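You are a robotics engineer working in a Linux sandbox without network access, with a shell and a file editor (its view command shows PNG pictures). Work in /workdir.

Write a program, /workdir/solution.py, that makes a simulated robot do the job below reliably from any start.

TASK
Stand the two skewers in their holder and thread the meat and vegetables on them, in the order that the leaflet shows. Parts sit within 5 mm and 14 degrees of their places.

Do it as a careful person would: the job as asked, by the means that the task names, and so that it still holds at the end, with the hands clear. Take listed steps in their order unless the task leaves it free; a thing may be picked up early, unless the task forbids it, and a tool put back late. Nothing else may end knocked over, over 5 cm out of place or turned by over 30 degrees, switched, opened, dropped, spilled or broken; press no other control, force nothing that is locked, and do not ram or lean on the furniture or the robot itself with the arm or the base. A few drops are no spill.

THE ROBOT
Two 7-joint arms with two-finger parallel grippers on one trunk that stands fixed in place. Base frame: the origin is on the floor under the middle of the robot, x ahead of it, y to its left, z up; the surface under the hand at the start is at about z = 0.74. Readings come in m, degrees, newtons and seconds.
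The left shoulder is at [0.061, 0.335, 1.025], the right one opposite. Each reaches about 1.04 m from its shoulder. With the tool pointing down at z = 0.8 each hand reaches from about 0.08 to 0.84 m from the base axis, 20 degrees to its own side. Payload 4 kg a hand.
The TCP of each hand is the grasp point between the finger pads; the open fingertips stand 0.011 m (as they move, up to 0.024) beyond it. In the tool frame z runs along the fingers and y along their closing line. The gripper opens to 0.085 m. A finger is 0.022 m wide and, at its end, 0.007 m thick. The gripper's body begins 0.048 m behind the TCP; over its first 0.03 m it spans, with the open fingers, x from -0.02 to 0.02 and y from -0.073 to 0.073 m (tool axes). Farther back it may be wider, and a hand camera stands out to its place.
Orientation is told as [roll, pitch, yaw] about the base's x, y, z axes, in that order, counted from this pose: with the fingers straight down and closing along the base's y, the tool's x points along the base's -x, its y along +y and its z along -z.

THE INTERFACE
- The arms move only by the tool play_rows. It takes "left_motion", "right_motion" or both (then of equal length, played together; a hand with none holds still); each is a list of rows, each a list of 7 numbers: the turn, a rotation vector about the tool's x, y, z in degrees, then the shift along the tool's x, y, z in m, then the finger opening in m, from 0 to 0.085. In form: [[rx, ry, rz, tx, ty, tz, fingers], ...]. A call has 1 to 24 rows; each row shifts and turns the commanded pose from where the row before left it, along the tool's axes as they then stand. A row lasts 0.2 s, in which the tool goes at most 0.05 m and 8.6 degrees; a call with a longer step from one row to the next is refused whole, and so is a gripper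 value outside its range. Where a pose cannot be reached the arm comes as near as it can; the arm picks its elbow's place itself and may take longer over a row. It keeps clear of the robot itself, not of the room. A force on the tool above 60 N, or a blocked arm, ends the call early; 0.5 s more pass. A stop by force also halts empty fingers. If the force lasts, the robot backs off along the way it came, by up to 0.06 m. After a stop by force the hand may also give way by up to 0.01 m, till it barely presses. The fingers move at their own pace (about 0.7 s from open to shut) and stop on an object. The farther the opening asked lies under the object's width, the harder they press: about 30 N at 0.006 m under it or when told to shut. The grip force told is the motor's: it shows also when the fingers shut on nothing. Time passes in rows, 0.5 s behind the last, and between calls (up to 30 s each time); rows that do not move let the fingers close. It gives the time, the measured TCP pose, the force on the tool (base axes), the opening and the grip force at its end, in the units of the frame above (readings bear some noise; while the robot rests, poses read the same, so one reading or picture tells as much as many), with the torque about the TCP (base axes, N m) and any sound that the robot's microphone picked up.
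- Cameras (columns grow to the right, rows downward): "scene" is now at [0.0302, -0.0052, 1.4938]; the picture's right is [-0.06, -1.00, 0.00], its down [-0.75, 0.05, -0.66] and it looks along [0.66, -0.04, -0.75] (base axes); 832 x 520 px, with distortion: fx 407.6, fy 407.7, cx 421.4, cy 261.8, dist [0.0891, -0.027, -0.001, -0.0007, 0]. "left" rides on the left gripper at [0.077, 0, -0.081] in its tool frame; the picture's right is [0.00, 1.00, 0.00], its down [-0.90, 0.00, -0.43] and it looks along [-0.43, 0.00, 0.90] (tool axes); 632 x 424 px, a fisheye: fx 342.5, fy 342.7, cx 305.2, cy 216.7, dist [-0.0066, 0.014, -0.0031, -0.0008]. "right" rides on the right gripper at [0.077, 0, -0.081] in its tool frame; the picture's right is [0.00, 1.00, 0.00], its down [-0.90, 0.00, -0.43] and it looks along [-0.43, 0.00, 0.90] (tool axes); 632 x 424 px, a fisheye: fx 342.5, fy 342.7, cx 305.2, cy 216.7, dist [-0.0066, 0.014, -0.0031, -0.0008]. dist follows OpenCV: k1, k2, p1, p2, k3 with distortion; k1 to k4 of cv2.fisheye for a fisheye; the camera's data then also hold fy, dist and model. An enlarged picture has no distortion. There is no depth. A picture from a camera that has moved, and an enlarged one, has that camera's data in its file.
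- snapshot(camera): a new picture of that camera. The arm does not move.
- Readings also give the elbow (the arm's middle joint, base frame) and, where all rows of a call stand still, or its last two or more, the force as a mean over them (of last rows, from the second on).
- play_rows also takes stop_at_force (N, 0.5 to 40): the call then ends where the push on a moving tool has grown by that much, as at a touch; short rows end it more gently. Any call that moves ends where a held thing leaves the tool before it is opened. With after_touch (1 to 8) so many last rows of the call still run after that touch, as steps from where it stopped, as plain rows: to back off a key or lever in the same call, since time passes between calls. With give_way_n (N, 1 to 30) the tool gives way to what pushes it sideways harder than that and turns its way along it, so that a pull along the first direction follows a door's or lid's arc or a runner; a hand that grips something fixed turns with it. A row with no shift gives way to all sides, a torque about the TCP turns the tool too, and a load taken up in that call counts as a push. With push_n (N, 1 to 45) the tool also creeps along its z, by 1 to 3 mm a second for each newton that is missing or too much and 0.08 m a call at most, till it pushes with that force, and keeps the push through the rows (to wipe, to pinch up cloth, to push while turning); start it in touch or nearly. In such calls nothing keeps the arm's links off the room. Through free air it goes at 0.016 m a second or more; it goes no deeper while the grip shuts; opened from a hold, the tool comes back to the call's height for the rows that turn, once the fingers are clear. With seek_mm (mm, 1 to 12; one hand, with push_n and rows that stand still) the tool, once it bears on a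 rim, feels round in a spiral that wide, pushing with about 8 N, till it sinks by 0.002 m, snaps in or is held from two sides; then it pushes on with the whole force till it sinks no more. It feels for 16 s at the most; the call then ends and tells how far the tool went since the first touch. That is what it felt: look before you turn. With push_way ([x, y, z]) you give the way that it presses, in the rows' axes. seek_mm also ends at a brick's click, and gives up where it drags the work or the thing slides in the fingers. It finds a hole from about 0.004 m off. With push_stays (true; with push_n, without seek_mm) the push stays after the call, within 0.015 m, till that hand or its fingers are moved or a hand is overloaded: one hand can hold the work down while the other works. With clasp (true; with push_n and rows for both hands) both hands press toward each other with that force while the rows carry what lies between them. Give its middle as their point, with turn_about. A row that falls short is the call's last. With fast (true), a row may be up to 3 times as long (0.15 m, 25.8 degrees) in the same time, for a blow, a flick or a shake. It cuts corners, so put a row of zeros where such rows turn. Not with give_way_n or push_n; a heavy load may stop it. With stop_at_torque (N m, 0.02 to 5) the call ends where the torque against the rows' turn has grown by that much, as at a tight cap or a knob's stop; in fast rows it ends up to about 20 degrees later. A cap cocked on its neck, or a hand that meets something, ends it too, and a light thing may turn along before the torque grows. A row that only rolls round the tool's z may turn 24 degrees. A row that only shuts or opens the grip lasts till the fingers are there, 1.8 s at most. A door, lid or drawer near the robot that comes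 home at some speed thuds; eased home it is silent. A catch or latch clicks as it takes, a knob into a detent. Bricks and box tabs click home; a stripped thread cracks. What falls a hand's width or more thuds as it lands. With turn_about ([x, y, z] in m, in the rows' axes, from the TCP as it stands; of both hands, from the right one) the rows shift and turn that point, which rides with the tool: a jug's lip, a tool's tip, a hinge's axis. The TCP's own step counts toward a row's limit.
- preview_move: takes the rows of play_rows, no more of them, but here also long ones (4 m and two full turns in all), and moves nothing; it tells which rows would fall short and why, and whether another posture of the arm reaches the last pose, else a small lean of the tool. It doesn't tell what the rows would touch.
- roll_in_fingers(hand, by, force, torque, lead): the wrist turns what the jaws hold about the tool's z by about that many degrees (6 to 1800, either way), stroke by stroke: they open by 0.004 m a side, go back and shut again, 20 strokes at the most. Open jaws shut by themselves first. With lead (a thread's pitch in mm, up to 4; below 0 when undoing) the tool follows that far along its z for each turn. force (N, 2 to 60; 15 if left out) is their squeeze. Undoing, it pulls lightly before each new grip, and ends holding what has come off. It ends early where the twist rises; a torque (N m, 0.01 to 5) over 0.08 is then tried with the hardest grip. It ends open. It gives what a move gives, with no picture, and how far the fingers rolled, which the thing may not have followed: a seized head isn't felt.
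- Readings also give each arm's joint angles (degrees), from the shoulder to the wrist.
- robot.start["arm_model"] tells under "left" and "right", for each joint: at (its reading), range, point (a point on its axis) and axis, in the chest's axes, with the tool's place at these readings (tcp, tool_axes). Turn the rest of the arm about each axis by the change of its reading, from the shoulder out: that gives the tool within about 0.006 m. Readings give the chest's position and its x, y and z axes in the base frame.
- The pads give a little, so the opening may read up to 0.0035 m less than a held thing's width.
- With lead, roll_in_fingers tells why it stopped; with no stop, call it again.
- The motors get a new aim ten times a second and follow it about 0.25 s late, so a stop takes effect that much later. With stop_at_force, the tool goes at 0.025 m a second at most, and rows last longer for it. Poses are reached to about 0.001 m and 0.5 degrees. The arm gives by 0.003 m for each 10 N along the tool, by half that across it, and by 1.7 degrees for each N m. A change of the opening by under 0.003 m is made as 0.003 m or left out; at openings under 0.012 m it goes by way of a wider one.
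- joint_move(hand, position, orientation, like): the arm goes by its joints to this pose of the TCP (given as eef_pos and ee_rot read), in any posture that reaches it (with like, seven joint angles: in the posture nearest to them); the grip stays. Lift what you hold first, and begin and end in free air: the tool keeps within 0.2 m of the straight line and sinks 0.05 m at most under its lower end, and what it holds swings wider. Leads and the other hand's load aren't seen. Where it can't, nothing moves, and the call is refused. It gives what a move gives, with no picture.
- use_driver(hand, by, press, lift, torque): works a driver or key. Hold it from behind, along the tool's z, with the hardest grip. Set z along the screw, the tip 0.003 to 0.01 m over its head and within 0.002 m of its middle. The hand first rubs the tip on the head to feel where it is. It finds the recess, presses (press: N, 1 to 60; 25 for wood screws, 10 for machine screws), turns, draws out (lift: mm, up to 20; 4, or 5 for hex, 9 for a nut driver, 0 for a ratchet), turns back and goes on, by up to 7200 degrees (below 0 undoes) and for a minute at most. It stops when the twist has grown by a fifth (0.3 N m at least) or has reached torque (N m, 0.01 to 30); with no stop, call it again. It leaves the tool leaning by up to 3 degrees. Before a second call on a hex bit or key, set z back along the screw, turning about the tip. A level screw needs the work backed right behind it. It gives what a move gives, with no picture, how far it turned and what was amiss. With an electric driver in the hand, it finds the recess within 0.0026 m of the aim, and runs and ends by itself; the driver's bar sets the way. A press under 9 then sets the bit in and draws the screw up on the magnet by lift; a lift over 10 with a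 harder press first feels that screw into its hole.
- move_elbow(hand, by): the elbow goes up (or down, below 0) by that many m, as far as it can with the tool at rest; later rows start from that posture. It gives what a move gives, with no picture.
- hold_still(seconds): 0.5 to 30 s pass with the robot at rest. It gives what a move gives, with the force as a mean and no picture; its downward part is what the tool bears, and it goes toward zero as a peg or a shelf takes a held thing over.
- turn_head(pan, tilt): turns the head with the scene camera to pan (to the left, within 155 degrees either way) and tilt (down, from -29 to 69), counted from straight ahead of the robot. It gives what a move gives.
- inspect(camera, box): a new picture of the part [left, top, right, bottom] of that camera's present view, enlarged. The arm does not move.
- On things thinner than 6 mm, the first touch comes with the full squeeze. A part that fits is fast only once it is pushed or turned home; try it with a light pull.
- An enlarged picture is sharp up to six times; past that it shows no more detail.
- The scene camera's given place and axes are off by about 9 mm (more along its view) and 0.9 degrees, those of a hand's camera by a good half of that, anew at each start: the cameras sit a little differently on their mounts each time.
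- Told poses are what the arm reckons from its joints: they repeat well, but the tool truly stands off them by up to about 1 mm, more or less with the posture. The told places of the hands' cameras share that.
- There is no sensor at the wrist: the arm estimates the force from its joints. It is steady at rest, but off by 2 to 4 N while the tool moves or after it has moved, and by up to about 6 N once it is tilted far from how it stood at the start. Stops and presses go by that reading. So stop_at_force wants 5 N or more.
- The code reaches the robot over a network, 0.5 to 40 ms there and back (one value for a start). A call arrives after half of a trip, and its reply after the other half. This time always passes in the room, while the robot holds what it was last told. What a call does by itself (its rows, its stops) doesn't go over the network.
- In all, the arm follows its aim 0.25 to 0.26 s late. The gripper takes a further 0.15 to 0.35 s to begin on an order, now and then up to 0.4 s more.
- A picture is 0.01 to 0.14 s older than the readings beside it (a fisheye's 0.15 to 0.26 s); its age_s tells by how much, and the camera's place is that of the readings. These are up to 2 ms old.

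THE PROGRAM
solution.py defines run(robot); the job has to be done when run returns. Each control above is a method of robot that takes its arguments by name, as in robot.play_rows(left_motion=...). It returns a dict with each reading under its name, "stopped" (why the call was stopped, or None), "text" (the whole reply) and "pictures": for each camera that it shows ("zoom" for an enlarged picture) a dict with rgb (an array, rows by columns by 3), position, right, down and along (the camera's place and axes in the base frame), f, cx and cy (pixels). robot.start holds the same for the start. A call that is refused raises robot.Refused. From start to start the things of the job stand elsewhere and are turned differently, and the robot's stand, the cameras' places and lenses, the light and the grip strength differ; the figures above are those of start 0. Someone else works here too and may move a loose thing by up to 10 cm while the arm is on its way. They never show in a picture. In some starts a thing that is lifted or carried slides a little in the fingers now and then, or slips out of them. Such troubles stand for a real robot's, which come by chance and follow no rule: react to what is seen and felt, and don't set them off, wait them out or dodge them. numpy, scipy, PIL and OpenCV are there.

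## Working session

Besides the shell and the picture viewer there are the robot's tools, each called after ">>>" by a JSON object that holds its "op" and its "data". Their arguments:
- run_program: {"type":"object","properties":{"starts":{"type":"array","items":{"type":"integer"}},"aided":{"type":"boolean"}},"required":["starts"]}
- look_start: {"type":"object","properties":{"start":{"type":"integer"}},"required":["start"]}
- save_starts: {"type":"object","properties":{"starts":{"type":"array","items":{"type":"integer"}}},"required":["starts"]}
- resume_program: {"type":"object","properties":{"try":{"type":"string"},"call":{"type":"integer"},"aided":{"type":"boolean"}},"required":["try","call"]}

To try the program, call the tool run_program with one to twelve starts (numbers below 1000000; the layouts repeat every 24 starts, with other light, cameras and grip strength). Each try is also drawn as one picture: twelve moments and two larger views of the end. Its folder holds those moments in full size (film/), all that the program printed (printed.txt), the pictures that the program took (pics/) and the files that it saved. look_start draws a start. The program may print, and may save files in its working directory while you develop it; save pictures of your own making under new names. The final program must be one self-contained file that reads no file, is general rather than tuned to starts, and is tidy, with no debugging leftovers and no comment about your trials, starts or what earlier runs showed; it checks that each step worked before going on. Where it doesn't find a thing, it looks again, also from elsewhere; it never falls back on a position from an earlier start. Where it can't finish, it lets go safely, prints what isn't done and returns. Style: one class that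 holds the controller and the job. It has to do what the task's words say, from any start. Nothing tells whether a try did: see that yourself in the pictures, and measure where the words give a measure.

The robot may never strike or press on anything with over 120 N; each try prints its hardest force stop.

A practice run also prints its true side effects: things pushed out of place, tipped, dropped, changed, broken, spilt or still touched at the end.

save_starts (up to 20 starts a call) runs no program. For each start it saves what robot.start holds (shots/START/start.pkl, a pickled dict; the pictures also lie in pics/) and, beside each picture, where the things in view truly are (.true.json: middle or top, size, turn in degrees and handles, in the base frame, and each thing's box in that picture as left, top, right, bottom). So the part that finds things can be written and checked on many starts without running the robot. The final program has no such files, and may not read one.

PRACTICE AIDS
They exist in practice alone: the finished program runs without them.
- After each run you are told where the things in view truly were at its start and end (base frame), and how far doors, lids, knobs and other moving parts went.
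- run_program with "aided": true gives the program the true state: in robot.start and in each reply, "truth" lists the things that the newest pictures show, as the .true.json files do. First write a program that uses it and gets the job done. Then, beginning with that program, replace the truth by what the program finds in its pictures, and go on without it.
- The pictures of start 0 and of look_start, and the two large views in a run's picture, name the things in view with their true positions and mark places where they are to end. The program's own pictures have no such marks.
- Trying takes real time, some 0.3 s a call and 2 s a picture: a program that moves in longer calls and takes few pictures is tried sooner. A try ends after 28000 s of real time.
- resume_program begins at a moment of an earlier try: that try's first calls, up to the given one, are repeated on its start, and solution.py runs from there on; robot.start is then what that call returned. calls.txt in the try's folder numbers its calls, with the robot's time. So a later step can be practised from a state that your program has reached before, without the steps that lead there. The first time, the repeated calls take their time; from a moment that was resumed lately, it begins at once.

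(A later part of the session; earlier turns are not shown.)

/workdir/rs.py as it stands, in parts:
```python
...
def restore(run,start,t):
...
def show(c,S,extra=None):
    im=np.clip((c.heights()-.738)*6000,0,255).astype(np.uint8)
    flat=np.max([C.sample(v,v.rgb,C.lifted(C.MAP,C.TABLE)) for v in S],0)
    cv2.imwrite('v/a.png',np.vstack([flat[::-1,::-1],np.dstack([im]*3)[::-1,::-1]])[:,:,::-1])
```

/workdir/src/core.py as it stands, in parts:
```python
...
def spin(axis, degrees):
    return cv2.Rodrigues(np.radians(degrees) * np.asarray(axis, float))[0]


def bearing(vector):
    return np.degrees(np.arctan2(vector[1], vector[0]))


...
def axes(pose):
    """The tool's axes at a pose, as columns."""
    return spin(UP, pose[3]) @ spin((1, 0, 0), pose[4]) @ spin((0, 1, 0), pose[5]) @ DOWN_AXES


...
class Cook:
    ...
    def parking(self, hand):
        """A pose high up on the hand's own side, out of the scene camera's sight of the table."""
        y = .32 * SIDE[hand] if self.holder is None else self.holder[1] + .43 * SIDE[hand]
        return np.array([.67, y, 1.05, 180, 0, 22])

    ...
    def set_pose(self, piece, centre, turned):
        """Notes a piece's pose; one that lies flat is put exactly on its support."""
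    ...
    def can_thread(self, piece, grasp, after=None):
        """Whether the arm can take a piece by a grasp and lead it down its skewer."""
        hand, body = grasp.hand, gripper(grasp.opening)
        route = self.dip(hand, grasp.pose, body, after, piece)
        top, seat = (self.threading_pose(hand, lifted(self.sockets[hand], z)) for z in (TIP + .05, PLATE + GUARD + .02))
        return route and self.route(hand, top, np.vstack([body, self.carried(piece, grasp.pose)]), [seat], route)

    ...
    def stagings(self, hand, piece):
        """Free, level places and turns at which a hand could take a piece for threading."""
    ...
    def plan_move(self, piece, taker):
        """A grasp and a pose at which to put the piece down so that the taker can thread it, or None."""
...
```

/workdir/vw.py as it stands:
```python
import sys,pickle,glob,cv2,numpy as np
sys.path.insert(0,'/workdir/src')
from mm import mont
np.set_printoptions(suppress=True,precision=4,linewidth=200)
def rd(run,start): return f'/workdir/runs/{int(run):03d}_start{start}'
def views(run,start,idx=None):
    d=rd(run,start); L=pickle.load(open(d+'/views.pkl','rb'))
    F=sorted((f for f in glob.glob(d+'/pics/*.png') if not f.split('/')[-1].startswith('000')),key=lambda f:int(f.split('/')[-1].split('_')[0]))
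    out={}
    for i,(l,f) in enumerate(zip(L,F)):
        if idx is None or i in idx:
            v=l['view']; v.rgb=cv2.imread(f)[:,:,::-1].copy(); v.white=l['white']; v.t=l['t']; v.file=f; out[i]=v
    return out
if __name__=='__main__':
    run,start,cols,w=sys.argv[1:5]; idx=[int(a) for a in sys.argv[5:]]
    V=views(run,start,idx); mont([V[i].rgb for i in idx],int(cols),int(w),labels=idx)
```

```bash
cd /workdir && sed -n 820,1220p src/core.py
```

```text
        def seen_at(points):
            return np.array([at_height(eye, point - eye, z) for point in points])

        weight = table.astype(np.float32)
        for hand in self.standing:
            weight[footprint(seen_at(lifted(np.tile(self.sockets[hand], (2, 1)), 0) + np.outer(
                [RIM, self.stack_top(hand)], UP)), .026)] = 0
        for kind in FOOD:
            mask = coloured(chart, kind) * weight
            if kind in ('lamb', 'chicken'):
                y = SOCKET_OFFSET * (1 if kind == 'lamb' else -1)
                label = self.on_holder(list(product((-.037, -.015), (y - .031, y + .031))))
                mask[footprint(seen_at(lifted(label, PLATE)))] *= .5
            while True:
                share = cv2.filter2D(mask, -1, disc(8) / np.float32(disc(8).sum()))
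                if share.max() < .52:
                    break
                xy = MAP.reshape(-1, 2)[share.argmax()]
                for _ in range(3):
                    near = mask * footprint(xy, .024)
                    xy = (MAP * near[..., None]).sum((0, 1)) / near.sum()
                mask[footprint(xy, .02) | footprint(MAP.reshape(-1, 2)[share.argmax()], .012)] = 0
                base = min(lookup(self.ground, xy), BARS)
                centre = at_height(eye, lifted(xy, z) - eye, base + FOOD[kind][0][2])
                if all(np.linalg.norm((centre - piece.centre)[:2]) > .022 for piece in self.pieces):
                    self.pieces.append(SimpleNamespace(kind=kind, centre=centre, axes=None))

    def find_skewers(self, views, table):
        """Adds the lying skewers that the views show, by their handles."""
        z = TABLE + .018
        wood = coloured(self.plan_view(views, z), 'handle', 'chicken') & table
        for piece in self.pieces:
            wood[footprint(piece.centre, .027)] = 0
        for hand in self.standing:
            top = at_height(views[0].place, lifted(self.sockets[hand], self.stack_top(hand)) - views[0].place, z)
            wood[footprint([self.sockets[hand], top[:2]], .026)] = 0
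        light = np.max([sample(view, view.rgb, lifted(MAP, z)).max(2) for view in views], 0)
        for outline in blobs(opened(wood, 2)):
            blob = filled(wood.shape, outline) > 0
            blob = opened((blob & (light > .68 * np.percentile(light[blob], 85))).astype(np.uint8), 2) > 0
            if not .0005 < blob.sum() * CELL ** 2 < .0018:
                continue
            middle = lifted(MAP[blob].mean(0), z)
            spread, directions = np.linalg.eigh(np.cov(MAP[blob].T))
            if spread[1] < 2.2 * spread[0] or any(np.linalg.norm(middle - s.middle) < .015 for s in self.skewers):
                continue
            view = max(views, key=lambda v: -np.abs(project(v, middle) / v.rgb.shape[1::-1] - .5).max())
            ways = [spin(UP, turn + flip) @ lifted(directions[:, 1], 0) for turn in range(-8, 9, 2) for flip in (0, 180)]
            strength = [stripe(view, middle + .045 * way, middle + .17 * way, (.004, .0055), .006)[0] for way in ways]
            if max(strength) > .22:
                self.skewers.append(SimpleNamespace(middle=middle, way=ways[np.argmax(strength)]))

    def survey(self, wanted):
        """Maps the table. If the wanted kind of thing isn't seen, the hands look from elsewhere."""
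        def look(views):
            self.find_pieces(views, table)
            if len(self.standing) < 2:
                self.find_skewers(views, table)
            return bool(self.skewers) if wanted == 'skewer' else any(p.kind == wanted for p in self.pieces)

        scene = self.table_views()
        table = self.chart(scene)
        if look(scene):
            return
        for (x, y, tilt), hand in product(((-.02, .17, 50), (-.14, .12, 25), (-.08, .36, 30)), SIDE):
            goal = np.array([self.holder[0] + x, self.holder[1] + y * SIDE[hand], 1, 180 - 25 * SIDE[hand], 0, tilt])
            if self.route(hand, goal, self.body(hand)):
                self.go(hand, goal, OPEN)
                view = self.snapshot(hand)
                self.park(hand)
                if look([view]):
                    return
        raise RuntimeError('no loose %s is to be seen' % wanted)

    def stack_top(self, hand):
        return PLATE + GUARD + sum(2 * FOOD[kind][0][2] for kind in self.threaded[hand])

    def heights(self, without=None, piece_radius=.022):
        """The map with the loose things and the standing skewers on it, widened by a cell."""
        heights = self.ground.copy()

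        def draw(points, radius, top):
            np.maximum(heights, top, out=heights, where=footprint(points, radius))

        for piece in self.pieces:
            if piece is not without:
                draw(piece.centre, piece_radius, piece.centre[2] + .02)
        for skewer in self.skewers:
            if skewer is not without:
                start = skewer.middle - skewer.way * HANDLE / 2
                draw([start, start + skewer.way * GUARD], .012, start[2] + .013)
                draw([start, start + skewer.way * LENGTH], .006, start[2] + .005)
        for hand in self.occupied:
            draw(self.sockets[hand], .026, TIP + .003)
        return cv2.dilate(heights, disc(1))

    # ---- A close look --------------------------------------------------------------------------

    def viewpoints(self, hand, point, offsets):
        """Takes the hand's camera to those offsets from a point that it can reach, one by one."""
        yaw = self.easy_yaw(hand, point)
        for offset in offsets:
            ahead, aside, up = offset @ spin(UP, yaw - 180)
            aimed = (np.degrees(np.arctan2(aside, up)), np.degrees(np.arctan2(-ahead, np.hypot(aside, up))) + 9)
            level = (0, np.degrees(np.arctan2(-ahead, up)) + 22)
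            for distance, lean in product((1, 1.35, 1.7), (aimed, level)):
                goal = np.r_[0, 0, 0, yaw, lean]
                goal[:3] = point + offset * distance - axes(goal) @ self.mounts[hand][0]
                if self.comfortable(hand, goal) and self.route(hand, goal, self.body(hand, OPEN)):
                    self.go(hand, goal, OPEN)
                    yield
                    break

    def silhouette(self, view, colours, points, radius, darkest=0):
        """The outline of the largest patch of some colours within a radius of some points."""
        scale = view.focal[0] / ((np.mean(points, 0) - view.place) @ view.axes[:, 2])
        around = np.asarray(points)[:, None] + radius * np.array(
            [view.axes @ spin(UP, turn)[:, 0] for turn in range(0, 360, 15)])
        within = filled(view.rgb.shape[:2], project(view, around.reshape(-1, 3)))
        mask = coloured(self.classes(view), *colours) & within
        if mask.any():
            light = view.rgb.max(2)
            mask &= light > darkest * np.percentile(light[mask > 0], 85)
        found = blobs(closed(opened(mask, .0006 * scale), .001 * scale))
        if not found or cv2.contourArea(found[0]) < .00022 * scale ** 2:
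            raise RuntimeError('the %s is not where it was' % colours[0])
        return SimpleNamespace(view=view, outline=found[0], within=within, scale=scale)

    def sight(self, view, kind, centre, radius):
        """A piece's silhouette, with the outline of its slot if that is to be seen."""
        seen = self.silhouette(view, (kind, SHADED.get(kind, kind)), [centre], radius)
        mm = seen.scale / 1000
        light = cv2.GaussianBlur(view.rgb.max(2), (0, 0), .8)
        shade = light / (cv2.medianBlur(light, 2 * min(int(5 * mm), 120) + 1) + 1.)
        through = coloured(self.classes(view), 'table', 'plain', 'blue') & (shade < .95)
        dark = ((shade < .66) | through) & cv2.erode(filled(light.shape, seen.outline), disc(.7 * mm))
        seen.slot, best = None, .6
        for outline in blobs(opened(dark, .25 * mm)):
            area = cv2.contourArea(outline) / mm ** 2
            if 4 < area < 42 and max(cv2.minAreaRect(outline)[1]) < 10 * mm:
                hull = filled(light.shape, outline) > 0
                score = min(area, 15) * (area * mm ** 2 / hull.sum()) ** 3 * (.66 - np.percentile(shade[hull], 25))
                score /= 1 + (np.linalg.norm(outline.mean(0) - project(view, centre)) / (20 * mm)) ** 4
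                if score > best:
                    seen.slot, best = outline, score
        return seen

    @staticmethod
    def fit_piece(kind, sights, centre, guesses, stiffness=0):
        """Fits a piece's middle and axes to its outlines, which may all fall a little short;
        stiffness holds them near the guess."""
        sides = [(s.view.place, tangents(s.view, s.outline, 32, s.within)) for s in sights]
        slots = [(s.view.place, tangents(s.view, s.slot, 16)) for s in sights if s.slot is not None]
        normals = np.vstack([plane for _, plane in sides])

        def misses(change, guess):
            middle, turned, short = centre + change[:3] / 1000, guess @ spin(change[3:6], 3), change[6]
            errors = [(gaps(sides, middle) + extent(kind, normals @ turned) - short / 1000) / .0006,
                      change[:6] * stiffness, [short]]
            for place, planes in slots:
                mouth = middle + turned[:, 2] * FOOD[kind][0][2] * np.sign((place - middle) @ turned[:, 2])
                errors.append((planes @ (mouth - place) + np.abs(planes @ turned[:, :2]) @ SLOT) / .0002)
            return np.concatenate(errors)

        fits = [(least_squares(misses, np.zeros(7), args=(guess,), loss='cauchy', max_nfev=60), guess)
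                for guess in guesses]
        fit, guess = min(fits, key=lambda pair: pair[0].cost)
        turned = guess @ spin(fit.x[3:6], 3)
        return centre + fit.x[:3] / 1000, turned * (1, -1, -1) if turned[2, 2] < 0 else turned

    def examine(self, piece):
        """Looks at a piece from two sides or more, till its slot shows, and fits its pose."""
        hands = sorted(SIDE, key=lambda hand: -SIDE[hand] * (piece.centre[1] - self.holder[1]))
        sights = []
        for hand in hands:
            turned = spin(UP, self.easy_yaw(hand, piece.centre) - 180 + self.random.normal(0, 20) * bool(self.failures))
            offsets = [turned @ (x, y, .17) for x, y in ((-.03, .08), (-.03, -.08), (-.13, 0), (.09, 0), (-.1, .12),
                                                         (-.1, -.12), (.05, .11), (.05, -.11))]
            for _ in self.viewpoints(hand, piece.centre, offsets):
                sights.append(self.sight(self.zoom(hand, piece.centre, .04), piece.kind, piece.centre, .031))
                if len(sights) > 1 and any(seen.slot is not None for seen in sights):
                    return self.locate(piece, sights)
            self.park(hand)
        raise RuntimeError('the slot of the %s is not to be seen' % piece.kind)

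    def locate(self, piece, sights):
        depth = FOOD[piece.kind][0][2]
        centre = crossing([s.view.place for s in sights],
                          [ray(s.view, (s.outline.min(0) + s.outline.max(0)) / 2) for s in sights])
        best = max((s for s in sights if s.slot is not None), key=lambda s: cv2.contourArea(s.slot))
        line = ray(best.view, best.slot.mean(0))
        aside = best.view.place + line * ((centre - best.view.place) @ line) - centre
        hole = unit(aside - line * np.sqrt(max(depth ** 2 - aside @ aside, (depth / 5) ** 2)))
        tipped = Rotation.align_vectors([hole], [UP])[0].as_matrix()
        centre, turned = self.fit_piece(piece.kind, sights, centre, [tipped @ spin(UP, a) for a in (0, 45, 90, 135)])
        sights = [self.sight(s.view, piece.kind, centre, .023) for s in sights]
        centre, turned = self.fit_piece(piece.kind, sights, centre, [turned])
        if np.linalg.norm(centre - piece.centre) > .025:
            raise RuntimeError('the %s has moved' % piece.kind)
        self.set_pose(piece, centre, turned)

    def set_pose(self, piece, centre, turned):
        """Notes a piece's pose; one that lies flat is put exactly on its support."""
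        depth = FOOD[piece.kind][0][2]
        levels = np.unique(self.ground[footprint(centre, .012)])
        level = levels[np.abs(levels + depth - centre[2]).argmin()]
        piece.flat = angle(turned[:, 2], UP) < 7 and abs(level + depth - centre[2]) < .0045
        if piece.flat:
            centre = lifted((centre + turned[:, 2] * depth)[:2], level + depth)
            turned = spin(UP, bearing(turned[:, 0]))
        piece.centre, piece.axes = centre, turned

    # ---- Taking and putting down ---------------------------------------------------------------

    @staticmethod
    def approach(pose):
        """The steepest way up that is square to the fingers' closing line."""
        closing = axes(pose)[:, 1]
        return unit(UP - closing * closing[2])

    def hover(self, pose):
        return shifted(pose, self.approach(pose) * HOVER)

    def grasp(self, hand, piece, angles, heights, aside=0.):
        """The pose that has a piece between the pads and clears the map, or None if the arm can't
        have it. The hold is how far within the pads' edges the piece's middle then lies."""
        pose = np.r_[piece.centre, near_turn(angles[0], self.easy_yaw(hand, piece.centre)), angles[1:]]
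        tool = axes(pose)
        width = 2 * extent(piece.kind, tool[:, 1] @ piece.axes)
        pose[:3] += tool[:, 0] * aside - tool[:, 2] * (fingertip(width) - .011)
        if not self.comfortable(hand, pose):
            return None
        body, way = gripper(width + .009, width), self.approach(pose)
        for _ in range(4):
            short = .002 - clearance(heights, pose, body)
            if short < .0002:
                x, _, z = (piece.centre - pose[:3]) @ tool
                return SimpleNamespace(hand=hand, pose=pose, width=width, opening=width + .009,
                                       hold=min(fingertip(width) - z, PAD - abs(x)))
            pose[:3] += way * min(short, .02) / way[2]
        return None

    def dip(self, hand, pose, body, after=None, taken=None):
        """A route over a pose, down to it and up again, or None."""
        route = self.route(hand, self.hover(pose), body, [pose, self.hover(pose)], after)
        if route:
            route.taken = taken
        return route

    def threading_grasp(self, hand, piece, heights):
        grasps = [self.grasp(hand, piece, (bearing(piece.axes[:, 0]) + flip, 0, THREAD_TILT), heights)
                  for flip in (0, 180)]
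        grasps = [grasp for grasp in grasps if grasp and grasp.hold > .0028
                  and -140 < (grasp.pose[3] - 180) * SIDE[hand] < 50]
        return min(grasps, key=lambda grasp: abs(grasp.pose[3] - 180 + 70 * SIDE[hand]), default=None)

    def can_thread(self, piece, grasp, after=None):
        """Whether the arm can take a piece by a grasp and lead it down its skewer."""
        hand, body = grasp.hand, gripper(grasp.opening)
        route = self.dip(hand, grasp.pose, body, after, piece)
        top, seat = (self.threading_pose(hand, lifted(self.sockets[hand], z)) for z in (TIP + .05, PLATE + GUARD + .02))
        return route and self.route(hand, top, np.vstack([body, self.carried(piece, grasp.pose)]), [seat], route)

    def moving_grasps(self, hand, piece, heights):
        """Grasps by which to move a piece, the surest first, and last those after which it cannot be put
        down flat. A square piece that is taken askew turns flat against the pads."""
        square = piece.kind != 'tomato'
        grasps = []
        for askew in (0, 15, -15, 30, -30, 45):
            turned = piece.axes @ spin(UP, askew)
            for line, sign, tilt, aside in product(turned.T[:2 if askew else 3], (1, -1),
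                                                   (-25, -12, 0, 15, 30, 45, 60, 68), (0, .005, -.005)):
                roll = np.degrees(np.arcsin(np.clip(sign * line[2], -1, 1)))
                angles = np.array([bearing(sign * line) - 90, roll, tilt])
                grasp = self.grasp(hand, piece, angles, heights, aside) if abs(roll) < 38 else None
                if grasp and grasp.hold > -.001:
                    x, y, z = piece.axes[:, 2] @ axes(grasp.pose)
                    upright = (np.degrees(np.arctan2(x, -z)) + 68) % 180 - 68
                    lean = abs(upright - np.clip(upright, -20, 65))
                    righting = lean < 13 and abs(y) < .5
                    grasp.put_tilt = np.clip(upright if righting else tilt, -20, 65)
                    grasp.turned = turned if square and askew != 45 else piece.axes
                    grasp.cost = (abs(tilt - 15) / 40 + abs(roll) / 20 + (lean / 8 if righting else 6)
                                  + abs(aside) / .005 + abs(askew) / 10 * square
                                  + max(0, .006 - grasp.hold) / .0012 + self.random.random() * self.failures)
                    grasps.append(grasp)
        return sorted(grasps, key=lambda grasp: grasp.cost)

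    def in_the_way(self):
        """The cells that are to be kept free of pieces: round the holder and the skewers' blades."""
        area = self.holder_area((-.08, -.15), (.3, .15))
        for skewer in self.skewers:
            area |= footprint(skewer.middle + skewer.way * (GRIP_AT - HANDLE / 2), .058)
        return area

    def stagings(self, hand, piece):
        """Free, level places and turns at which a hand could take a piece for threading."""
        heights = self.heights(piece)
        level = cv2.dilate(heights, disc(17)) == cv2.erode(heights, disc(17))
        level &= (heights <= BOARD) & (cv2.dilate(self.in_the_way().astype(np.uint8), disc(6)) == 0)
        spots = self.on_holder(lattice((-.17, -.36), (.07, .36), .02))
        best = self.on_holder((-.07, .22 * SIDE[hand]))
        spots = sorted(spots[lookup(level, spots)], key=lambda spot: np.linalg.norm(spot - best))
        for spot, turn in product(spots, (70, 45, 95, 20)):
            staged = SimpleNamespace(kind=piece.kind, axes=spin(UP, 180 - turn * SIDE[hand]),
                                     centre=lifted(spot, lookup(heights, spot) + FOOD[piece.kind][0][2]))
            margins = [self.threading_grasp(hand, SimpleNamespace(**{**vars(staged), 'centre': staged.centre + (x, y, 0)}),
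                                            heights) for x, y in ((.01, .01), (.01, -.01), (-.01, .01), (-.01, -.01))]
            if all(margins):
                staged.grasp = margins[0]
                yield staged

    def put_poses(self, grasp, piece, staged, heights):
        """The poses at which a grasped piece stands just over a staging place."""
        tool = axes(grasp.pose)
        level = axes(np.r_[0, 0, 0, 0, 0, grasp.put_tilt])
        turned = level @ tool.T @ grasp.turned
        for flip in (0, 180):
            yaw = bearing(staged.axes[:, 0]) - bearing(turned[:, 0]) + flip
            pose = np.r_[staged.centre, near_turn(yaw, self.easy_yaw(grasp.hand, staged.centre)), 0, grasp.put_tilt]
            pose[:3] -= axes(pose) @ ((piece.centre - grasp.pose[:3]) @ tool)
            pose[2] += extent(piece.kind, turned[2]) - FOOD[piece.kind][0][2] + .0012
            if self.comfortable(grasp.hand, pose):
                short = .0015 - clearance(heights, pose, gripper(grasp.opening, grasp.width))
                if short < .005:
                    yield shifted(pose, UP * max(short, 0))

    def carried(self, piece, pose):
        return (piece.centre - pose[:3]) @ axes(pose) + lattice((-.016,) * 3, (.016,) * 3, .016)

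    def plan_move(self, piece, taker):
        """A grasp and a pose at which to put the piece down so that the taker can thread it, or None."""
        stagings = list(self.stagings(taker, piece))
        stagings = stagings[self.random.integers(min(len(stagings) // 3, 5 * self.failures) + 1):]
        parked = SimpleNamespace(end=self.parking(taker), joints=self.parked[taker], taken=piece)
        verdicts = {}
        for radius in (.022, .012):
            heights = self.heights(piece, radius)
            grasps = self.moving_grasps(taker, piece, heights)[:25] + self.moving_grasps(OTHER[taker], piece, heights)[:25]
            for grasp in sorted(grasps, key=lambda grasp: grasp.cost + (grasp.hand != taker)):
                body = gripper(grasp.opening)
                route = self.dip(grasp.hand, grasp.pose, body, taken=piece)
                body = np.vstack([body, self.carried(piece, grasp.pose)])
                poses = ((index, pose) for index, staged in enumerate(stagings) if verdicts.get(index, True)
                         for pose in self.put_poses(grasp, piece, staged, heights))
                for index, pose in islice(poses, 10 if route else 0):
                    if self.dip(grasp.hand, pose, body, route):
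                        staged = stagings[index]
                        verdicts[index] = self.can_thread(piece, staged.grasp, parked)
                        if verdicts[index]:
                            return grasp, pose
        return None

    def pinch(self, hand, piece):
        """Shuts the fingers on a piece gently, yet firmly enough that the jaws don't hunt."""
        closing = axes(self.pose(hand))[:, 1] @ piece.axes
        width = 2 * FOOD[piece.kind][0][np.abs(closing).argmax()]
        for under in (.0045, .0075, .0105):
            for _ in range(2):
                self.fingers(hand, width - under)
                if self.now[hand + '_grip_force'] < PINCH:
                    break
            else:
                return
        raise RuntimeError('the %s hand found nothing to hold' % hand)

    def take(self, piece, grasp):
        """Goes over a piece, makes sure that it is still there, goes down and pinches it."""
        hand = grasp.hand
        self.park(OTHER[hand])
        self.go(hand, self.hover(grasp.pose), grasp.opening, [grasp.pose])
        seen = self.sight(self.zoom(hand, piece.centre, .035), piece.kind, piece.centre, .028)
        centre, turned = self.fit_piece(piece.kind, [seen], piece.centre, [piece.axes], 1.2)
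        line = unit(centre - seen.view.place)
        shift = centre - piece.centre
        shift -= line * shift[2] / line[2]
        if np.linalg.norm(shift) > .005 or abs(turned[:, 0] @ piece.axes[:, 0]) < .97:
            raise RuntimeError('the %s has moved' % piece.kind)
        piece.centre, grasp.pose = piece.centre + shift, shifted(grasp.pose, shift)
        if self.move(hand, [grasp.pose], touch=9) and self.pose(hand)[2] > grasp.pose[2] + .003:
            raise RuntimeError('the fingers met something on their way to the %s' % piece.kind)
        self.pinch(hand, piece)
        self.held[hand] = SimpleNamespace(home=self.pose(hand), opening=grasp.opening,
                                          points=self.carried(piece, grasp.pose))
        self.pieces = [other for other in self.pieces if other is not piece]

    def put(self, hand, pose):
        """Sets down what a hand holds and rises from it."""
        self.go(hand, self.hover(pose), then=[pose])
        for _ in range(2):
            if not self.move(hand, [pose], touch=5.5) or self.pose(hand)[2] < pose[2] + .008:
                break
        self.fingers(hand, self.held.pop(hand).opening + .003)
        self.move(hand, [self.hover(self.pose(hand))])

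    def relocate(self, piece, taker):
        """Lays a piece so that it can be threaded; if it is hemmed in, one of its neighbours instead."""
        plan = self.plan_move(piece, taker)
        neighbours = [p for p in self.pieces if 0 < np.linalg.norm(p.centre - piece.centre) < .07]
        if neighbours and not plan:
            piece = neighbours[self.failures % len(neighbours)]
```

```bash
cd /workdir && sed -n 1220,1600p src/core.py
```

```text
            piece = neighbours[self.failures % len(neighbours)]
            self.examine(piece)
            plan = self.plan_move(piece, self.taker(piece))
        if not plan:
            raise RuntimeError('there is no way to move the %s' % piece.kind)
        grasp, pose = plan
        self.take(piece, grasp)
        self.move(grasp.hand, [self.hover(grasp.pose)], step=.025)
        self.put(grasp.hand, pose)
        self.laid[piece.kind] = pose[:2]

    # ---- Standing the skewers ------------------------------------------------------------------

    @staticmethod
    def fit_handle(sights, middle, way, freedom):
        """Fits a handle's middle and direction to its sides and its butt, changing both only along
        the rows of freedom."""
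        def changed(change):
            shift, turn = change.reshape(2, -1) @ freedom
            return middle + shift / 1000, unit(way + turn / 25)

        def misses(change, sides, butts):
            centre, direction = changed(change)
            errors = [change * .02, [change.reshape(2, -1)[1] @ freedom @ way]]
            for (place, rays), (_, normals) in zip(sides, butts):
                across = np.cross(rays, direction)
                errors.append((np.abs(across @ (centre - place)) / np.linalg.norm(across, axis=1) - HANDLE_RADIUS) / .0007)
                along = np.abs(normals @ direction).clip(0, 1)
                errors.append((normals @ (centre - place) + HANDLE / 2 * along + HANDLE_RADIUS * np.sqrt(1 - along ** 2)) / .0007)
            return np.concatenate(errors)

        change = np.zeros(2 * len(freedom))
        for loss in ('soft_l1', 'cauchy'):
            centre, direction = changed(change)
            sides, butts = [], []
            for seen in sights:
                line = np.diff(project(seen.view, [centre, centre + direction * .01]), axis=0)[0]
                along = seen.outline @ line
                along = (along - along.min()) / np.ptp(along)
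                pixels = seen.outline[(along > .2) & (along < .75)]
                sides.append((seen.view.place, np.array([ray(seen.view, p) for p in pixels[::len(pixels) // 40 + 1]])))
                normals = tangents(seen.view, seen.outline, 48, seen.within)
                butts.append((seen.view.place, normals[normals @ direction < -.4]))
            change = least_squares(misses, change, args=(sides, butts), loss=loss).x
        return changed(change)

    @staticmethod
    def skewer_hands(skewer):
        """The hands, first the one that reaches a skewer best, leaning toward its tip."""
        return sorted(SIDE, key=lambda hand: np.linalg.norm(skewer.middle + skewer.way * .2 - SHOULDER[hand]))

    def examine_skewer(self, skewer):
        """Looks at a lying skewer from both sides; gives the point on its blade to take it by."""
        hand = self.skewer_hands(skewer)[self.failures % 3 // 2]
        across = np.cross(UP, skewer.way)
        ends = [skewer.middle + skewer.way * along for along in (-HANDLE / 2, HANDLE / 2, .09)]
        offsets = [across * a + skewer.way * b + UP * .18 for a, b in ((.07, 0), (-.07, 0), (0, .03), (.04, -.05), (-.04, .05))]
        sights = []
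        for _ in self.viewpoints(hand, skewer.middle + skewer.way * .03, offsets):
            sights.append(self.silhouette(self.zoom(hand, ends, .028), ('handle', 'chicken'), ends[:2], .022, .55))
            if len(sights) == 2:
                break
        else:
            raise RuntimeError('there is no way to look at the skewer')
        middle, way = self.fit_handle(sights, skewer.middle, skewer.way, np.eye(3))
        point = middle + way * (GRIP_AT - HANDLE / 2)
        found = [self.blade_near(seen.view, point, way) for seen in sights]
        point = crossing([s.view.place for s in sights], [unit(p - s.view.place) for p, s in zip(found, sights)])
        skewer.middle, skewer.way = middle, unit(point - middle)
        return point

    @staticmethod
    def blade_near(view, point, way):
        strength, found = stripe(view, point - way * .014, point + way * .014, np.arange(.0025, .007, .0005), .005)
        if strength < .4:
            raise RuntimeError('the blade is not where it was')
        return found

    def hanging(self, socket, yaw, point, way, height):
        """The pose at which a held skewer (point and way in the tool's frame) stands over a socket."""
        pose = np.r_[0, 0, 0, yaw, 0, np.degrees(np.arctan2(way[0], -way[2]))]
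        pose[:3] = lifted(self.sockets[socket], height + GRIP_AT) - axes(pose) @ point
        return pose

    def inserting(self, hand, socket, point, way, by_edges=True):
        """The poses over a socket and in it at which the blade's wide side lies along the holder."""
        yaw = 180 + self.holder[2] - (0 if by_edges else 90 * SIDE[hand])
        return [self.hanging(socket, yaw, point, way, height) for height in (RIM + .02, PLATE)]

    def plan_skewer(self, skewer, point):
        """Chooses hand, socket and grasp, and a pose at which the scene camera sees the hanging skewer."""
        heights = self.heights(skewer)
        jobs = [(hand, socket) for hand in self.skewer_hands(skewer) for socket in (OTHER[hand], hand)
                if socket not in self.standing]
        for (hand, socket), (tilt, depth) in product(jobs, ((-20, .008), (-20, .005), (-10, .004), (-3, .003))):
            yaw = near_turn(bearing(skewer.way) + 180, self.easy_yaw(hand, point))
            pose = np.r_[point, yaw, 0, tilt]
            pose[:3] -= axes(pose)[:, 2] * (fingertip(BLADE_WIDE) - depth)
            if not self.comfortable(hand, pose) or clearance(heights, pose, gripper(.024, BLADE_WIDE)) < .0015:
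                continue
            held_at, way = (point - pose[:3]) @ axes(pose), skewer.way @ axes(pose)
            along = held_at + np.outer(np.arange(-GRIP_AT, LENGTH - GRIP_AT, .012), way)
            points = (along[:, None] + .008 * np.vstack([np.eye(3), -np.eye(3)])).reshape(-1, 3)
            route = self.dip(hand, pose, gripper(.024), taken=skewer)
            then = self.inserting(hand, socket, held_at, way)
            for aside in (-60, 60) if route else ():
                shown = self.hanging(socket, 180 + bearing(self.sockets[socket]) + aside, held_at, way, RIM + .025)
                if self.route(hand, shown, np.vstack([gripper(BLADE_WIDE), points]), then, route):
                    return SimpleNamespace(hand=hand, socket=socket, pose=pose, shown=shown, then=then,
                                           point=held_at, way=way, points=points)
        raise RuntimeError('there is no way to take the skewer')

    def stand(self, skewer):
        """Takes a skewer by its blade, swings it upright and lowers its handle into a socket."""
        point = self.examine_skewer(skewer)
        plan = self.plan_skewer(skewer, point)
        hand, socket = plan.hand, plan.socket
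        self.park(OTHER[hand])
        self.go(hand, self.hover(plan.pose), .024, [plan.pose])
        ahead = point + skewer.way * .03
        if np.linalg.norm(self.blade_near(self.zoom(hand, ahead, .03), ahead, skewer.way) - ahead) > .004:
            raise RuntimeError('the skewer has moved')
        if self.move(hand, [plan.pose], touch=9) and self.pose(hand)[2] > plan.pose[2] + .002:
            raise RuntimeError('the fingers met something on their way to the skewer')
        self.fingers(hand, 0)
        width = self.now[hand + '_grip_width']
        if not .0013 < width < .008:
            raise RuntimeError('the fingers did not shut on the blade')
        self.held[hand] = SimpleNamespace(home=self.pose(hand), opening=.024, points=plan.points)
        self.skewers = [other for other in self.skewers if other is not skewer]
        self.move(hand, [self.hover(plan.pose)], step=.025)

        self.go(hand, plan.shown, then=plan.then)
        point, way = self.skewer_in_hand(hand, plan.point, plan.way)
        by_edges = self.now[hand + '_grip_width'] > (BLADE_WIDE + BLADE_THIN) / 2
        over, seated = self.inserting(hand, socket, point, way, by_edges)
        self.go(hand, over, then=[seated])
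        self.occupied.add(socket)
        if not self.insert(hand, seated):
            self.occupied.remove(socket)
            raise RuntimeError('the handle does not go into the socket')
        del self.held[hand]
        self.back_off(hand, .03)

    def stands(self, socket):
        """Whether the scene camera sees a handle in a socket."""
        for hand in SIDE:
            self.park(hand)
        handle = lifted(self.sockets[socket], RIM + .008)
        view = self.zoom('scene', handle, .05)
        front = handle + unit((view.place - handle) * (1, 1, 0)) * HANDLE_RADIUS
        patch = front + lattice((0, -.003, -.003), (0, .003, .003), .001)
        return self.share(view, patch, 'handle', 'chicken', 'rest') > .6

    def skewer_in_hand(self, hand, point, way):
        """Measures with the scene camera how a hanging skewer lies in the fingers."""
        pose = self.pose(hand)
        tool = axes(pose)
        middle = pose[:3] + tool @ (point - way * (GRIP_AT - HANDLE / 2))
        ends = [middle + tool @ way * along for along in (-HANDLE / 2, HANDLE / 2)]
        seen = self.silhouette(self.zoom('scene', ends, .035), ('handle', 'chicken', 'rest'), ends, .026)
        found, direction = self.fit_handle([seen], middle, tool @ way, tool.T[::2])
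        if np.linalg.norm(found - middle) < .0022 and angle(direction, tool @ way) < 3:
            return point, way
        if np.linalg.norm(found - middle) > .018 or angle(direction, tool @ way) > 18:
            raise RuntimeError('the skewer has slid too far in the fingers')
        return (found + direction * (GRIP_AT - HANDLE / 2) - pose[:3]) @ tool, direction @ tool

    def insert(self, hand, seated):
        """Lowers a handle to the socket's floor, trying round about if it meets the rim; tells
        whether it went in."""
        for x, y in ((0, 0), (.0025, 0), (-.0025, 0), (0, .0025), (0, -.0025)):
            over = shifted(seated, (x, y, RIM - PLATE + .008))
            self.move(hand, [over])
            self.settle(hand, over)
            touched = self.move(hand, [shifted(seated, (x, y, -.004))], touch=7)
            if self.pose(hand)[2] < seated[2] + .012 or not touched:
                return True
        return False

    def back_off(self, hand, opening):
        """Opens the fingers round a standing skewer and draws them away from it."""
        self.fingers(hand, opening)
        pose = self.pose(hand)
        self.move(hand, [shifted(pose, UP * .012 - unit(axes(pose)[:, 2] * (1, 1, 0)) * .07)], step=.025)

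    # ---- Threading -----------------------------------------------------------------------------

    def threading_pose(self, hand, position):
        return np.r_[position, 180 + self.holder[2] - 90 * SIDE[hand], 0, THREAD_TILT]

    def find_blade(self, hand):
        """Measures the top of a standing blade with the hand turned as it is for threading."""
        line = [lifted(self.sockets[hand], TIP - below) for below in (.04, .014)]
        origins, directions = [], []
        for aside in (0, -.05):
            x, y = self.on_holder((aside, (SOCKET_OFFSET + .062) * SIDE[hand]))
            self.go(hand, self.threading_pose(hand, (x, y, TIP - .035)), OPEN)
            view = self.zoom(hand, line, .016)
            sideways = abs(unit((line[0] - view.place)[:2]) @ spin(UP, self.holder[2])[:2, 0])
            width = BLADE_WIDE * sideways + BLADE_THIN * np.sqrt(1 - sideways ** 2)
            strength, point = stripe(view, *line, width + np.array([-.0004, 0, .0004]), .005)
            if strength < .15:
                raise RuntimeError('the %s blade is not to be seen' % hand)
            origins.append(view.place)
            directions.append(unit(point - view.place))
        self.blades[hand] = crossing(origins, directions)[:2]
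        if np.linalg.norm(self.blades[hand] - self.sockets[hand]) > .006:
            del self.blades[hand]
            raise RuntimeError('the %s blade is not over its socket' % hand)

    def slot_in_hand(self, hand, kind, expected):
        """The middle of a held piece's slot, in the tool's frame, if it is as high as expected."""
        pose = self.pose(hand)
        mouth = pose[:3] + axes(pose) @ expected
        centre = mouth - UP * FOOD[kind][0][2]
        seen = self.sight(self.zoom(hand, centre, .028), kind, centre, .028)
        if seen.slot is None:
            raise RuntimeError('the slot of the held %s is not to be seen' % kind)
        corners = [at_height(seen.view.place, ray(seen.view, pixel), mouth[2]) for pixel in cv2.convexHull(seen.slot)[:, 0]]
        middle = cv2.minAreaRect(np.float32(corners)[:, :2] * 1000)[0]
        return (lifted(np.array(middle) / 1000, mouth[2]) - pose[:3]) @ axes(pose)

    def thread(self, piece, grasp):
        """Takes a piece from the side, lowers it over the tip and leads it down to its seat."""
        hand, kind, thickness = grasp.hand, piece.kind, 2 * FOOD[piece.kind][0][2]
        self.take(piece, grasp)
        self.laid.pop(kind, None)
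        pose = self.pose(hand)
        slot = self.slot_in_hand(hand, kind, (piece.centre + UP * thickness / 2 - pose[:3]) @ axes(pose))
        self.move(hand, [self.hover(pose)], step=.025)

        def with_bottom_at(z):
            goal = self.threading_pose(hand, lifted(self.blades[hand], z + thickness))
            return shifted(goal, -axes(goal) @ slot)

        self.go(hand, with_bottom_at(TIP + .03), then=[with_bottom_at(self.stack_top(hand))])
        self.unchecked.add(hand)
        self.move(hand, [with_bottom_at(TIP + .004)])
        self.settle(hand, with_bottom_at(TIP + .004))
        seen = self.slot_in_hand(hand, kind, slot)
        if np.linalg.norm(seen - slot) > .0015:
            raise RuntimeError('the %s has slid in the fingers' % kind)
        for depth in (.005, .013):
            touched = self.move(hand, [with_bottom_at(TIP - depth)], touch=5.5, step=.003)
            slide = np.linalg.norm(self.slot_in_hand(hand, kind, seen) - seen)
            if slide > .0018 or (touched and self.pose(hand)[2] > with_bottom_at(TIP - depth)[2] + .002):
                self.move(hand, [with_bottom_at(TIP + .02)], step=.01)
                del self.blades[hand]
                raise RuntimeError('the tip missed the slot of the %s' % kind)
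        seat = with_bottom_at(self.stack_top(hand) + .0015)
        try:
            for _ in range(3):
                if not self.move(hand, [seat], touch=7, step=.005) or self.pose(hand)[2] < seat[2] + .008:
                    break
        except RuntimeError as trouble:
            print(trouble)
        self.held.pop(hand, None)
        self.back_off(hand, grasp.opening + .008)

    def seated(self, hand, kind):
        """Whether the hand's camera sees a piece of a kind on top of what is threaded."""
        top = lifted(self.sockets[hand], self.stack_top(hand) + 2 * FOOD[kind][0][2])
        if np.linalg.norm(self.pose(hand)[:3] - top) > .095 or self.failures:
            beside = self.on_holder((0, (SOCKET_OFFSET + .075) * SIDE[hand]))
            self.go(hand, self.threading_pose(hand, lifted(beside, top[2])), .06)
        patch = top + np.array([(x, y, 0) for x in (-.008, -.006, .006, .008) for y in (-.006, -.002, .002, .006)])
        return self.share(self.zoom(hand, top, .03), patch, kind) > .5

    # ---- The job -------------------------------------------------------------------------------

    def taker(self, piece):
        """The hand that is to thread a piece."""
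        hands = [hand for hand in SIDE if piece.kind in RECIPE[hand]]
        return max(hands, key=lambda hand: SIDE[hand] * (piece.centre[1] - self.holder[1]))

    def advance_skewer(self):
        """Checks on a skewer just stood, or moves one piece out of the way, or stands one skewer."""
        for socket in self.occupied - self.standing:
            if self.stands(socket):
                self.standing.add(socket)
                return
            self.occupied.remove(socket)
            raise RuntimeError('the skewer does not stand in its socket')
        self.survey('skewer')
        area = self.in_the_way()
        blocking = [piece for piece in self.pieces if lookup(area, piece.centre)]
        if blocking and self.failures % 4 < 3:
            piece = sorted(blocking, key=lambda piece: piece.centre[0])[self.failures % len(blocking)]
            self.examine(piece)
            self.relocate(piece, self.taker(piece))
        else:
            self.stand(sorted(self.skewers, key=lambda s: -s.middle[0])[self.failures % len(self.skewers)])

    def advance_piece(self, hand, kind):
        """Checks on a piece just threaded, or threads one, or lays one so that it can be threaded."""
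        if hand in self.unchecked:
            seated = self.seated(hand, kind)
            self.unchecked.remove(hand)
            if not seated:
                raise RuntimeError('the %s is not on its seat' % kind)
            self.threaded[hand].append(kind)
            return
        self.survey(kind)
        if hand not in self.blades:
            self.find_blade(hand)
            self.park(hand)
        best = self.laid.get(kind, self.on_holder((-.07, .22 * SIDE[hand])))
        pieces = sorted((p for p in self.pieces if p.kind == kind), key=lambda p: np.linalg.norm(p.centre[:2] - best))
        piece = pieces[self.failures // 3 % len(pieces)]
        self.examine(piece)
        grasp = self.threading_grasp(hand, piece, self.heights(piece)) if piece.flat else None
        if grasp and not self.can_thread(piece, grasp):
            self.park(hand)
            grasp = grasp if self.can_thread(piece, grasp) else None
        if grasp:
            self.thread(piece, grasp)
        else:
            self.failures += kind in self.laid and np.linalg.norm(piece.centre[:2] - self.laid[kind]) < .03
            self.relocate(piece, hand)

    def recover(self):
        """Puts back what a hand holds, or lets go and rises."""
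        for hand in SIDE:
            if hand in self.held:
                if self.pose(hand)[2] < TIP + .04:
                    self.move(hand, [shifted(self.pose(hand), UP * .025)])
                self.put(hand, shifted(self.held[hand].home, UP * .001))
                self.unchecked.discard(hand)
            pose = self.pose(hand)
            opening = max(self.opening[hand], min(OPEN, self.now[hand + '_grip_width'] + .008))
            if pose[2] < TIP + .04 and any(np.linalg.norm(pose[:2] - self.sockets[s]) < .025 for s in self.occupied):
                self.back_off(hand, max(opening, .05))
            elif pose[2] < TABLE + .06:
                self.fingers(hand, opening)
                self.move(hand, [self.hover(pose)])

    def persist(self, done, step, *arguments):
        """Repeats a step till something is done; tells whether it was."""
        self.failures, troubled = 0, False
        for _ in range(50):
            if done() or self.failures > 15:
                break
            try:
                if troubled:
                    self.recover()
                troubled = False
                step(*arguments)
            except (RuntimeError, self.robot.Refused) as trouble:
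                print(trouble)
                self.failures += 1
                troubled = True
        return done()

    def cook(self):
        """Does the job's steps in order; gives what isn't done, or None."""
        if not self.persist(lambda: bool(self.sockets), self.prepare):
            return 'the holder was not found, so nothing is done'
        for count in (1, 2):
            if not self.persist(lambda: len(self.standing) >= count, self.advance_skewer):
                return 'only %d of the skewers stand, and no food is threaded' % len(self.standing)
        for layer, hand in product(range(5), SIDE):
            if not self.persist(lambda: len(self.threaded[hand]) > layer, self.advance_piece, hand, RECIPE[hand][layer]):
                return 'not threaded: %s' % {h: RECIPE[h][len(self.threaded[h]):] for h in SIDE}
        return None

    def run(self):
        undone = self.cook()
        try:
            self.recover()
            for hand in SIDE:
                self.park(hand)
        except (RuntimeError, self.robot.Refused) as trouble:
            print(trouble)
        print('Not done: ' + undone if undone else 'Both skewers stand and are threaded.')


def run(robot):
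    Cook(robot).run()
```

```bash
cd /workdir && cat rs.py t11.py && cat oracle.py | head -150 && cat all.sh && grep -n "TROUBLE" runs/020_start28/out.txt | cut -c1-200
```

```text
"""restore(run,start,t): a Cook in the logged state of the step that was running at time t, with that step's survey."""
from vw import *
from fake import *
import re
from types import SimpleNamespace as NS
def restore(run,start,t):
    st=[pickle.loads(s) for s in pickle.load(open(rd(run,start)+'/states.pkl','rb'))]
    d=[s for s in st if s['now']['t']<=t][-1]; L=open(rd(run,start)+'/out.txt').read().split('\n')
    i=[i for i,l in enumerate(L) if '> survey' in l and int(l.split('/')[0])<=t][-1]
    p=[int(x.split()[1]) for x in L[i:i+300] if x.startswith('   pic') and 'scene' in x][:2]
    f=Fake(start); c=C.Cook(f); g=c.ground; vars(c).update({k:v for k,v in d.items() if k not in('ground','now')}); c.ground=g
    last={}
    for l in L:
        m=re.match(r'   mv (\d+) (.) .* q \[([^\]]*)\]',l) or re.match(r'   elbow (\d+) (.)\w+ \[([^\]]*)\]',l)
        if m and int(m[1])<=t: last['left' if m[2]=='l' else 'right']=np.array(m[3].split(),float)
    f.q.update(last); f.k.arms=c.arms; c.now=f.reply()
    for h in C.SIDE: c.yaw[h]=180
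    V=views(run,start,p); S=[V[i] for i in p]; tb=c.chart(S); c.find_pieces(S,tb)
    if len(c.standing)<2: c.find_skewers(S,tb)
    return f,c,S
def show(c,S,extra=None):
    im=np.clip((c.heights()-.738)*6000,0,255).astype(np.uint8)
    flat=np.max([C.sample(v,v.rgb,C.lifted(C.MAP,C.TABLE)) for v in S],0)
    cv2.imwrite('v/a.png',np.vstack([flat[::-1,::-1],np.dstack([im]*3)[::-1,::-1]])[:,:,::-1])
from rs import *
f,c,S=restore(20,28,143); show(c,S)
print([ (h,c.pose(h),qs(c,h)) for h in C.SIDE])
p=[p for p in c.pieces if p.kind=='lamb' and p.centre[0]>.79][0]; c.set_pose(p,np.array([.8072,-.1332,.754]),C.spin(C.UP,77))
for radius in (.022,):
  H=c.heights(p,radius)
  for h in C.SIDE:
    G=c.moving_grasps(h,p,H); print(h,len(G))
    for g in G[:25]:
        body=C.gripper(g.opening); r=c.dip(h,g.pose,body,taken=p)
        print('  ',g.pose,'hold %.4f cost %.1f'%(g.hold,g.cost),'hoverclear %.3f'%C.clearance(c.heights(),c.hover(g.pose),body),bool(c.route(h,c.hover(g.pose),body)),bool(r))
from fake import *
from types import SimpleNamespace as NS
import time
C.stripe=lambda v,a,b,w,s:(2,(a+b)/2)
class Oracle(C.Cook):
    def setup(c,n):
        c.n=n; c.T=[NS(kind=[k for k in C.FOOD if k in t['name']][0],centre=np.array(t['centre']),axes=C.spin(C.UP,t['yaw'])) for t in things(n) if any(k in t['name'] for k in C.FOOD)]
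        c.S=[NS(middle=np.array(t['centre'])+(0,.081,0),way=np.array([0,-1.,0])) for t in things(n) if 'beech' in t['name']]; c.moves=0; c.log=[]
    def prepare(c):
        for h in C.SIDE: c.raise_elbow(h)
        for h in C.SIDE: c.park(h)
        furnish(c,c.n); y0=c.holder[1]
        c.ground[c.holder_area((-.04,-.11),(.04,.11))&(c.ground<.75)]=C.PLATE
        for b in (.076,-.065): c.ground[C.footprint([(x,y0+b+e) for x in (.535,.625) for e in (-.013,.013)])]=C.BARS
        for t in things(c.n):
            if 'board' in t['name']: c.ground[C.footprint([np.array(t['centre'])+C.spin(C.UP,t['yaw'])@(a,b,0) for a in (-.122,.122) for b in (-.122,.122)])]=C.BOARD
        for p in c.T:
            p.centre[2]=c.ground[C.footprint(p.centre,.008)].max()+C.FOOD[p.kind][0][2]
    def survey(c,w):
        for h in C.SIDE: c.park(h)
        c.pieces=[NS(kind=p.kind,centre=p.centre.copy(),axes=None,true=p) for p in c.T]; c.skewers=list(c.S)
    def zoom(c,cam,pts,m):
        p,R=c.carrier(cam); return NS(place=p+R@c.mounts[cam][0])
    def sight(c,v,*a): return NS(view=v,slot=1)
    silhouette=sight
    def locate(c,p,s): c.set_pose(p,p.true.centre.copy(),p.true.axes)
    def fit_piece(c,k,s,centre,g,st=0): return centre,g[0]
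    def fit_handle(c,s,m,w,f): return m,w
    def slot_in_hand(c,h,k,e): return e
    def pinch(c,h,p): c.fingers(h,.028)
    strays=0
    def follow(c,h,st):
        r=super().follow(h,st); c.strays+=not r; return r
    def stands(c,s): return True
    def share(c,*a): return 1
    def take(c,p,g):
        super().take(p,g); c.T=[t for t in c.T if t is not p.true]; P=c.pose(g.hand); R=C.axes(P); c.inh=(p.kind,(p.centre-P[:3])@R,R.T@getattr(g,'turned',p.axes))
    def put(c,h,pose):
        super().put(h,pose); k,o,A=c.inh; R=C.axes(pose); ce=pose[:3]+R@o; ce[2]=C.lookup(c.ground,ce)+C.FOOD[k][0][2]
        c.T.append(NS(kind=k,centre=ce,axes=C.spin(C.UP,C.bearing((R@A)[:,0])))); c.moves+=1
    def stand(c,s):
        super().stand(s); c.S=[x for x in c.S if x is not s]
    def move(c,h,way,**k):
        r=super().move(h,way,**k); c.log.append(f"{c.now['t']:.0f} {h[0]} {len(way)} {np.round(way[-1]*[1e3,1e3,1e3,1,1,1]).astype(int)} {qs(c,h)} ey {c.now[h+'_elbow'][1]:.2f}"); return r
def sim(n):
    f=Fake(n); c=Oracle(f); c.setup(n); t=time.time(); c.run()
    print(n,'y0',y0of(n),'t',round(f.t),'real',round(time.time()-t),'moves',c.moves,'jm',f.jm,'hits',f.hit[:2],'wall %.3f'%f.wall,'strays',c.strays,flush=True); return c
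if __name__=='__main__':
    for n in sys.argv[1:]:
        c=sim(int(n)); open(f'v/sim{n}.txt','w').write('\n'.join(c.log))
#!/bin/bash
export OMP_NUM_THREADS=1 OPENBLAS_NUM_THREADS=1
printf "%s\n" "$@" | xargs -P2 -I{} sh -c 'timeout 400 python3 oracle.py {} 2>&1 | grep -v "^Both" | uniq -c | tail -8 | cut -c1-200 > v/res{}.txt'
for n in "$@"; do cat v/res$n.txt; done
113:TROUBLE there is no way to move the lamb
130:TROUBLE there is no way to move the lamb
148:TROUBLE there is no way to move the lamb
215:TROUBLE there is no way to move the lamb
237:TROUBLE there is no way to move the lamb
254:TROUBLE there is no way to move the lamb
340:TROUBLE the lamb is not where it was
843:TROUBLE what the left hand carried slipped out
1066:TROUBLE the lamb is not where it was
1086:TROUBLE there is no way to move the lamb
1102:TROUBLE there is no way to move the lamb
1118:TROUBLE the lamb is not where it was
1135:TROUBLE the lamb is not where it was
1152:TROUBLE there is no way to move the lamb
1167:TROUBLE there is no way to move the lamb
1185:TROUBLE there is no way to move the lamb
1207:TROUBLE there is no way to move the lamb
1223:TROUBLE there is no way to move the lamb
1238:TROUBLE there is no way to move the lamb
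1256:TROUBLE there is no way to move the lamb
1273:TROUBLE there is no way to move the lamb
1290:TROUBLE there is no way to move the lamb
1309:TROUBLE there is no way to move the lamb
1327:TROUBLE there is no way to move the lamb
```

```bash
cd /workdir && cat > t12.py <<'E'
from rs import *
import time
f,c,S=restore(20,28,143); show(c,S)
print(c.holder,[ (p.kind,np.round(p.centre,3)) for p in c.pieces], c.skewers)
p=[p for p in c.pieces if p.kind=='lamb' and p.centre[0]>.79][0]; c.set_pose(p,np.array([.8072,-.1332,.754]),C.spin(C.UP,77))
st=list(c.stagings('left',p)); print(len(st),[ (np.round(s.centre,2),round(C.bearing(s.axes[:,0]))) for s in st[:20]])
parked = NS(end=c.parking('left'), joints=c.parked['left'], taken=p)
print(c.parked)
for s in st[:10]: print(bool(c.can_thread(p,s.grasp,parked)))
t=time.time(); print(c.plan_move(p,'left'),time.time()-t)
E
python3 t12.py
```

```text
[ 0.721 -0.1    0.571] [('lamb', array([0.629, 0.141, 0.766])), ('lamb', array([ 0.812, -0.132,  0.754])), ('lamb', array([0.628, 0.256, 0.766])), ('chicken', array([0.668, 0.339, 0.765])), ('chicken', array([0.702, 0.213, 0.765])), ('chicken', array([0.749, 0.083, 0.754])), ('pepper', array([ 0.705, -0.333,  0.762])), ('pepper', array([ 0.635, -0.321,  0.762])), ('onion', array([ 0.644, -0.513,  0.749])), ('tomato', array([ 0.738, -0.408,  0.766]))] [namespace(middle=array([ 0.559, -0.021,  0.758]), way=array([ 0.021, -1.   ,  0.   ])), namespace(middle=array([ 0.606, -0.016,  0.758]), way=array([ 0.002, -1.   ,  0.   ]))]
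22 [(array([0.57, 0.22, 0.77]), 135), (array([ 0.59, -0.38,  0.77]), 135), (array([ 0.59, -0.38,  0.77]), 160), (array([ 0.59, -0.4 ,  0.77]), 135), (array([ 0.57, -0.4 ,  0.77]), 110), (array([ 0.57, -0.4 ,  0.77]), 135), (array([ 0.57, -0.4 ,  0.77]), 160), (array([ 0.65, -0.42,  0.77]), 135), (array([ 0.63, -0.42,  0.77]), 135), (array([ 0.61, -0.42,  0.77]), 110), (array([ 0.61, -0.42,  0.77]), 135), (array([ 0.59, -0.42,  0.77]), 110), (array([ 0.59, -0.42,  0.77]), 135), (array([ 0.57, -0.42,  0.77]), 110), (array([ 0.57, -0.42,  0.77]), 135), (array([ 0.63, -0.44,  0.77]), 135), (array([ 0.61, -0.44,  0.77]), 110), (array([ 0.61, -0.44,  0.77]), 135), (array([ 0.59, -0.44,  0.77]), 110), (array([ 0.59, -0.44,  0.77]), 135)]
{'left': array([-0.4, 26.7, -0.4, 75.1,  0.3, 56.6,  0. ]), 'right': array([-30.1,  33.4, -15. ,  65.2,   1.1,  61.8,  18.8])}
False
False
False
False
False
False
False
False
False
False
None 5.3325207233428955
```

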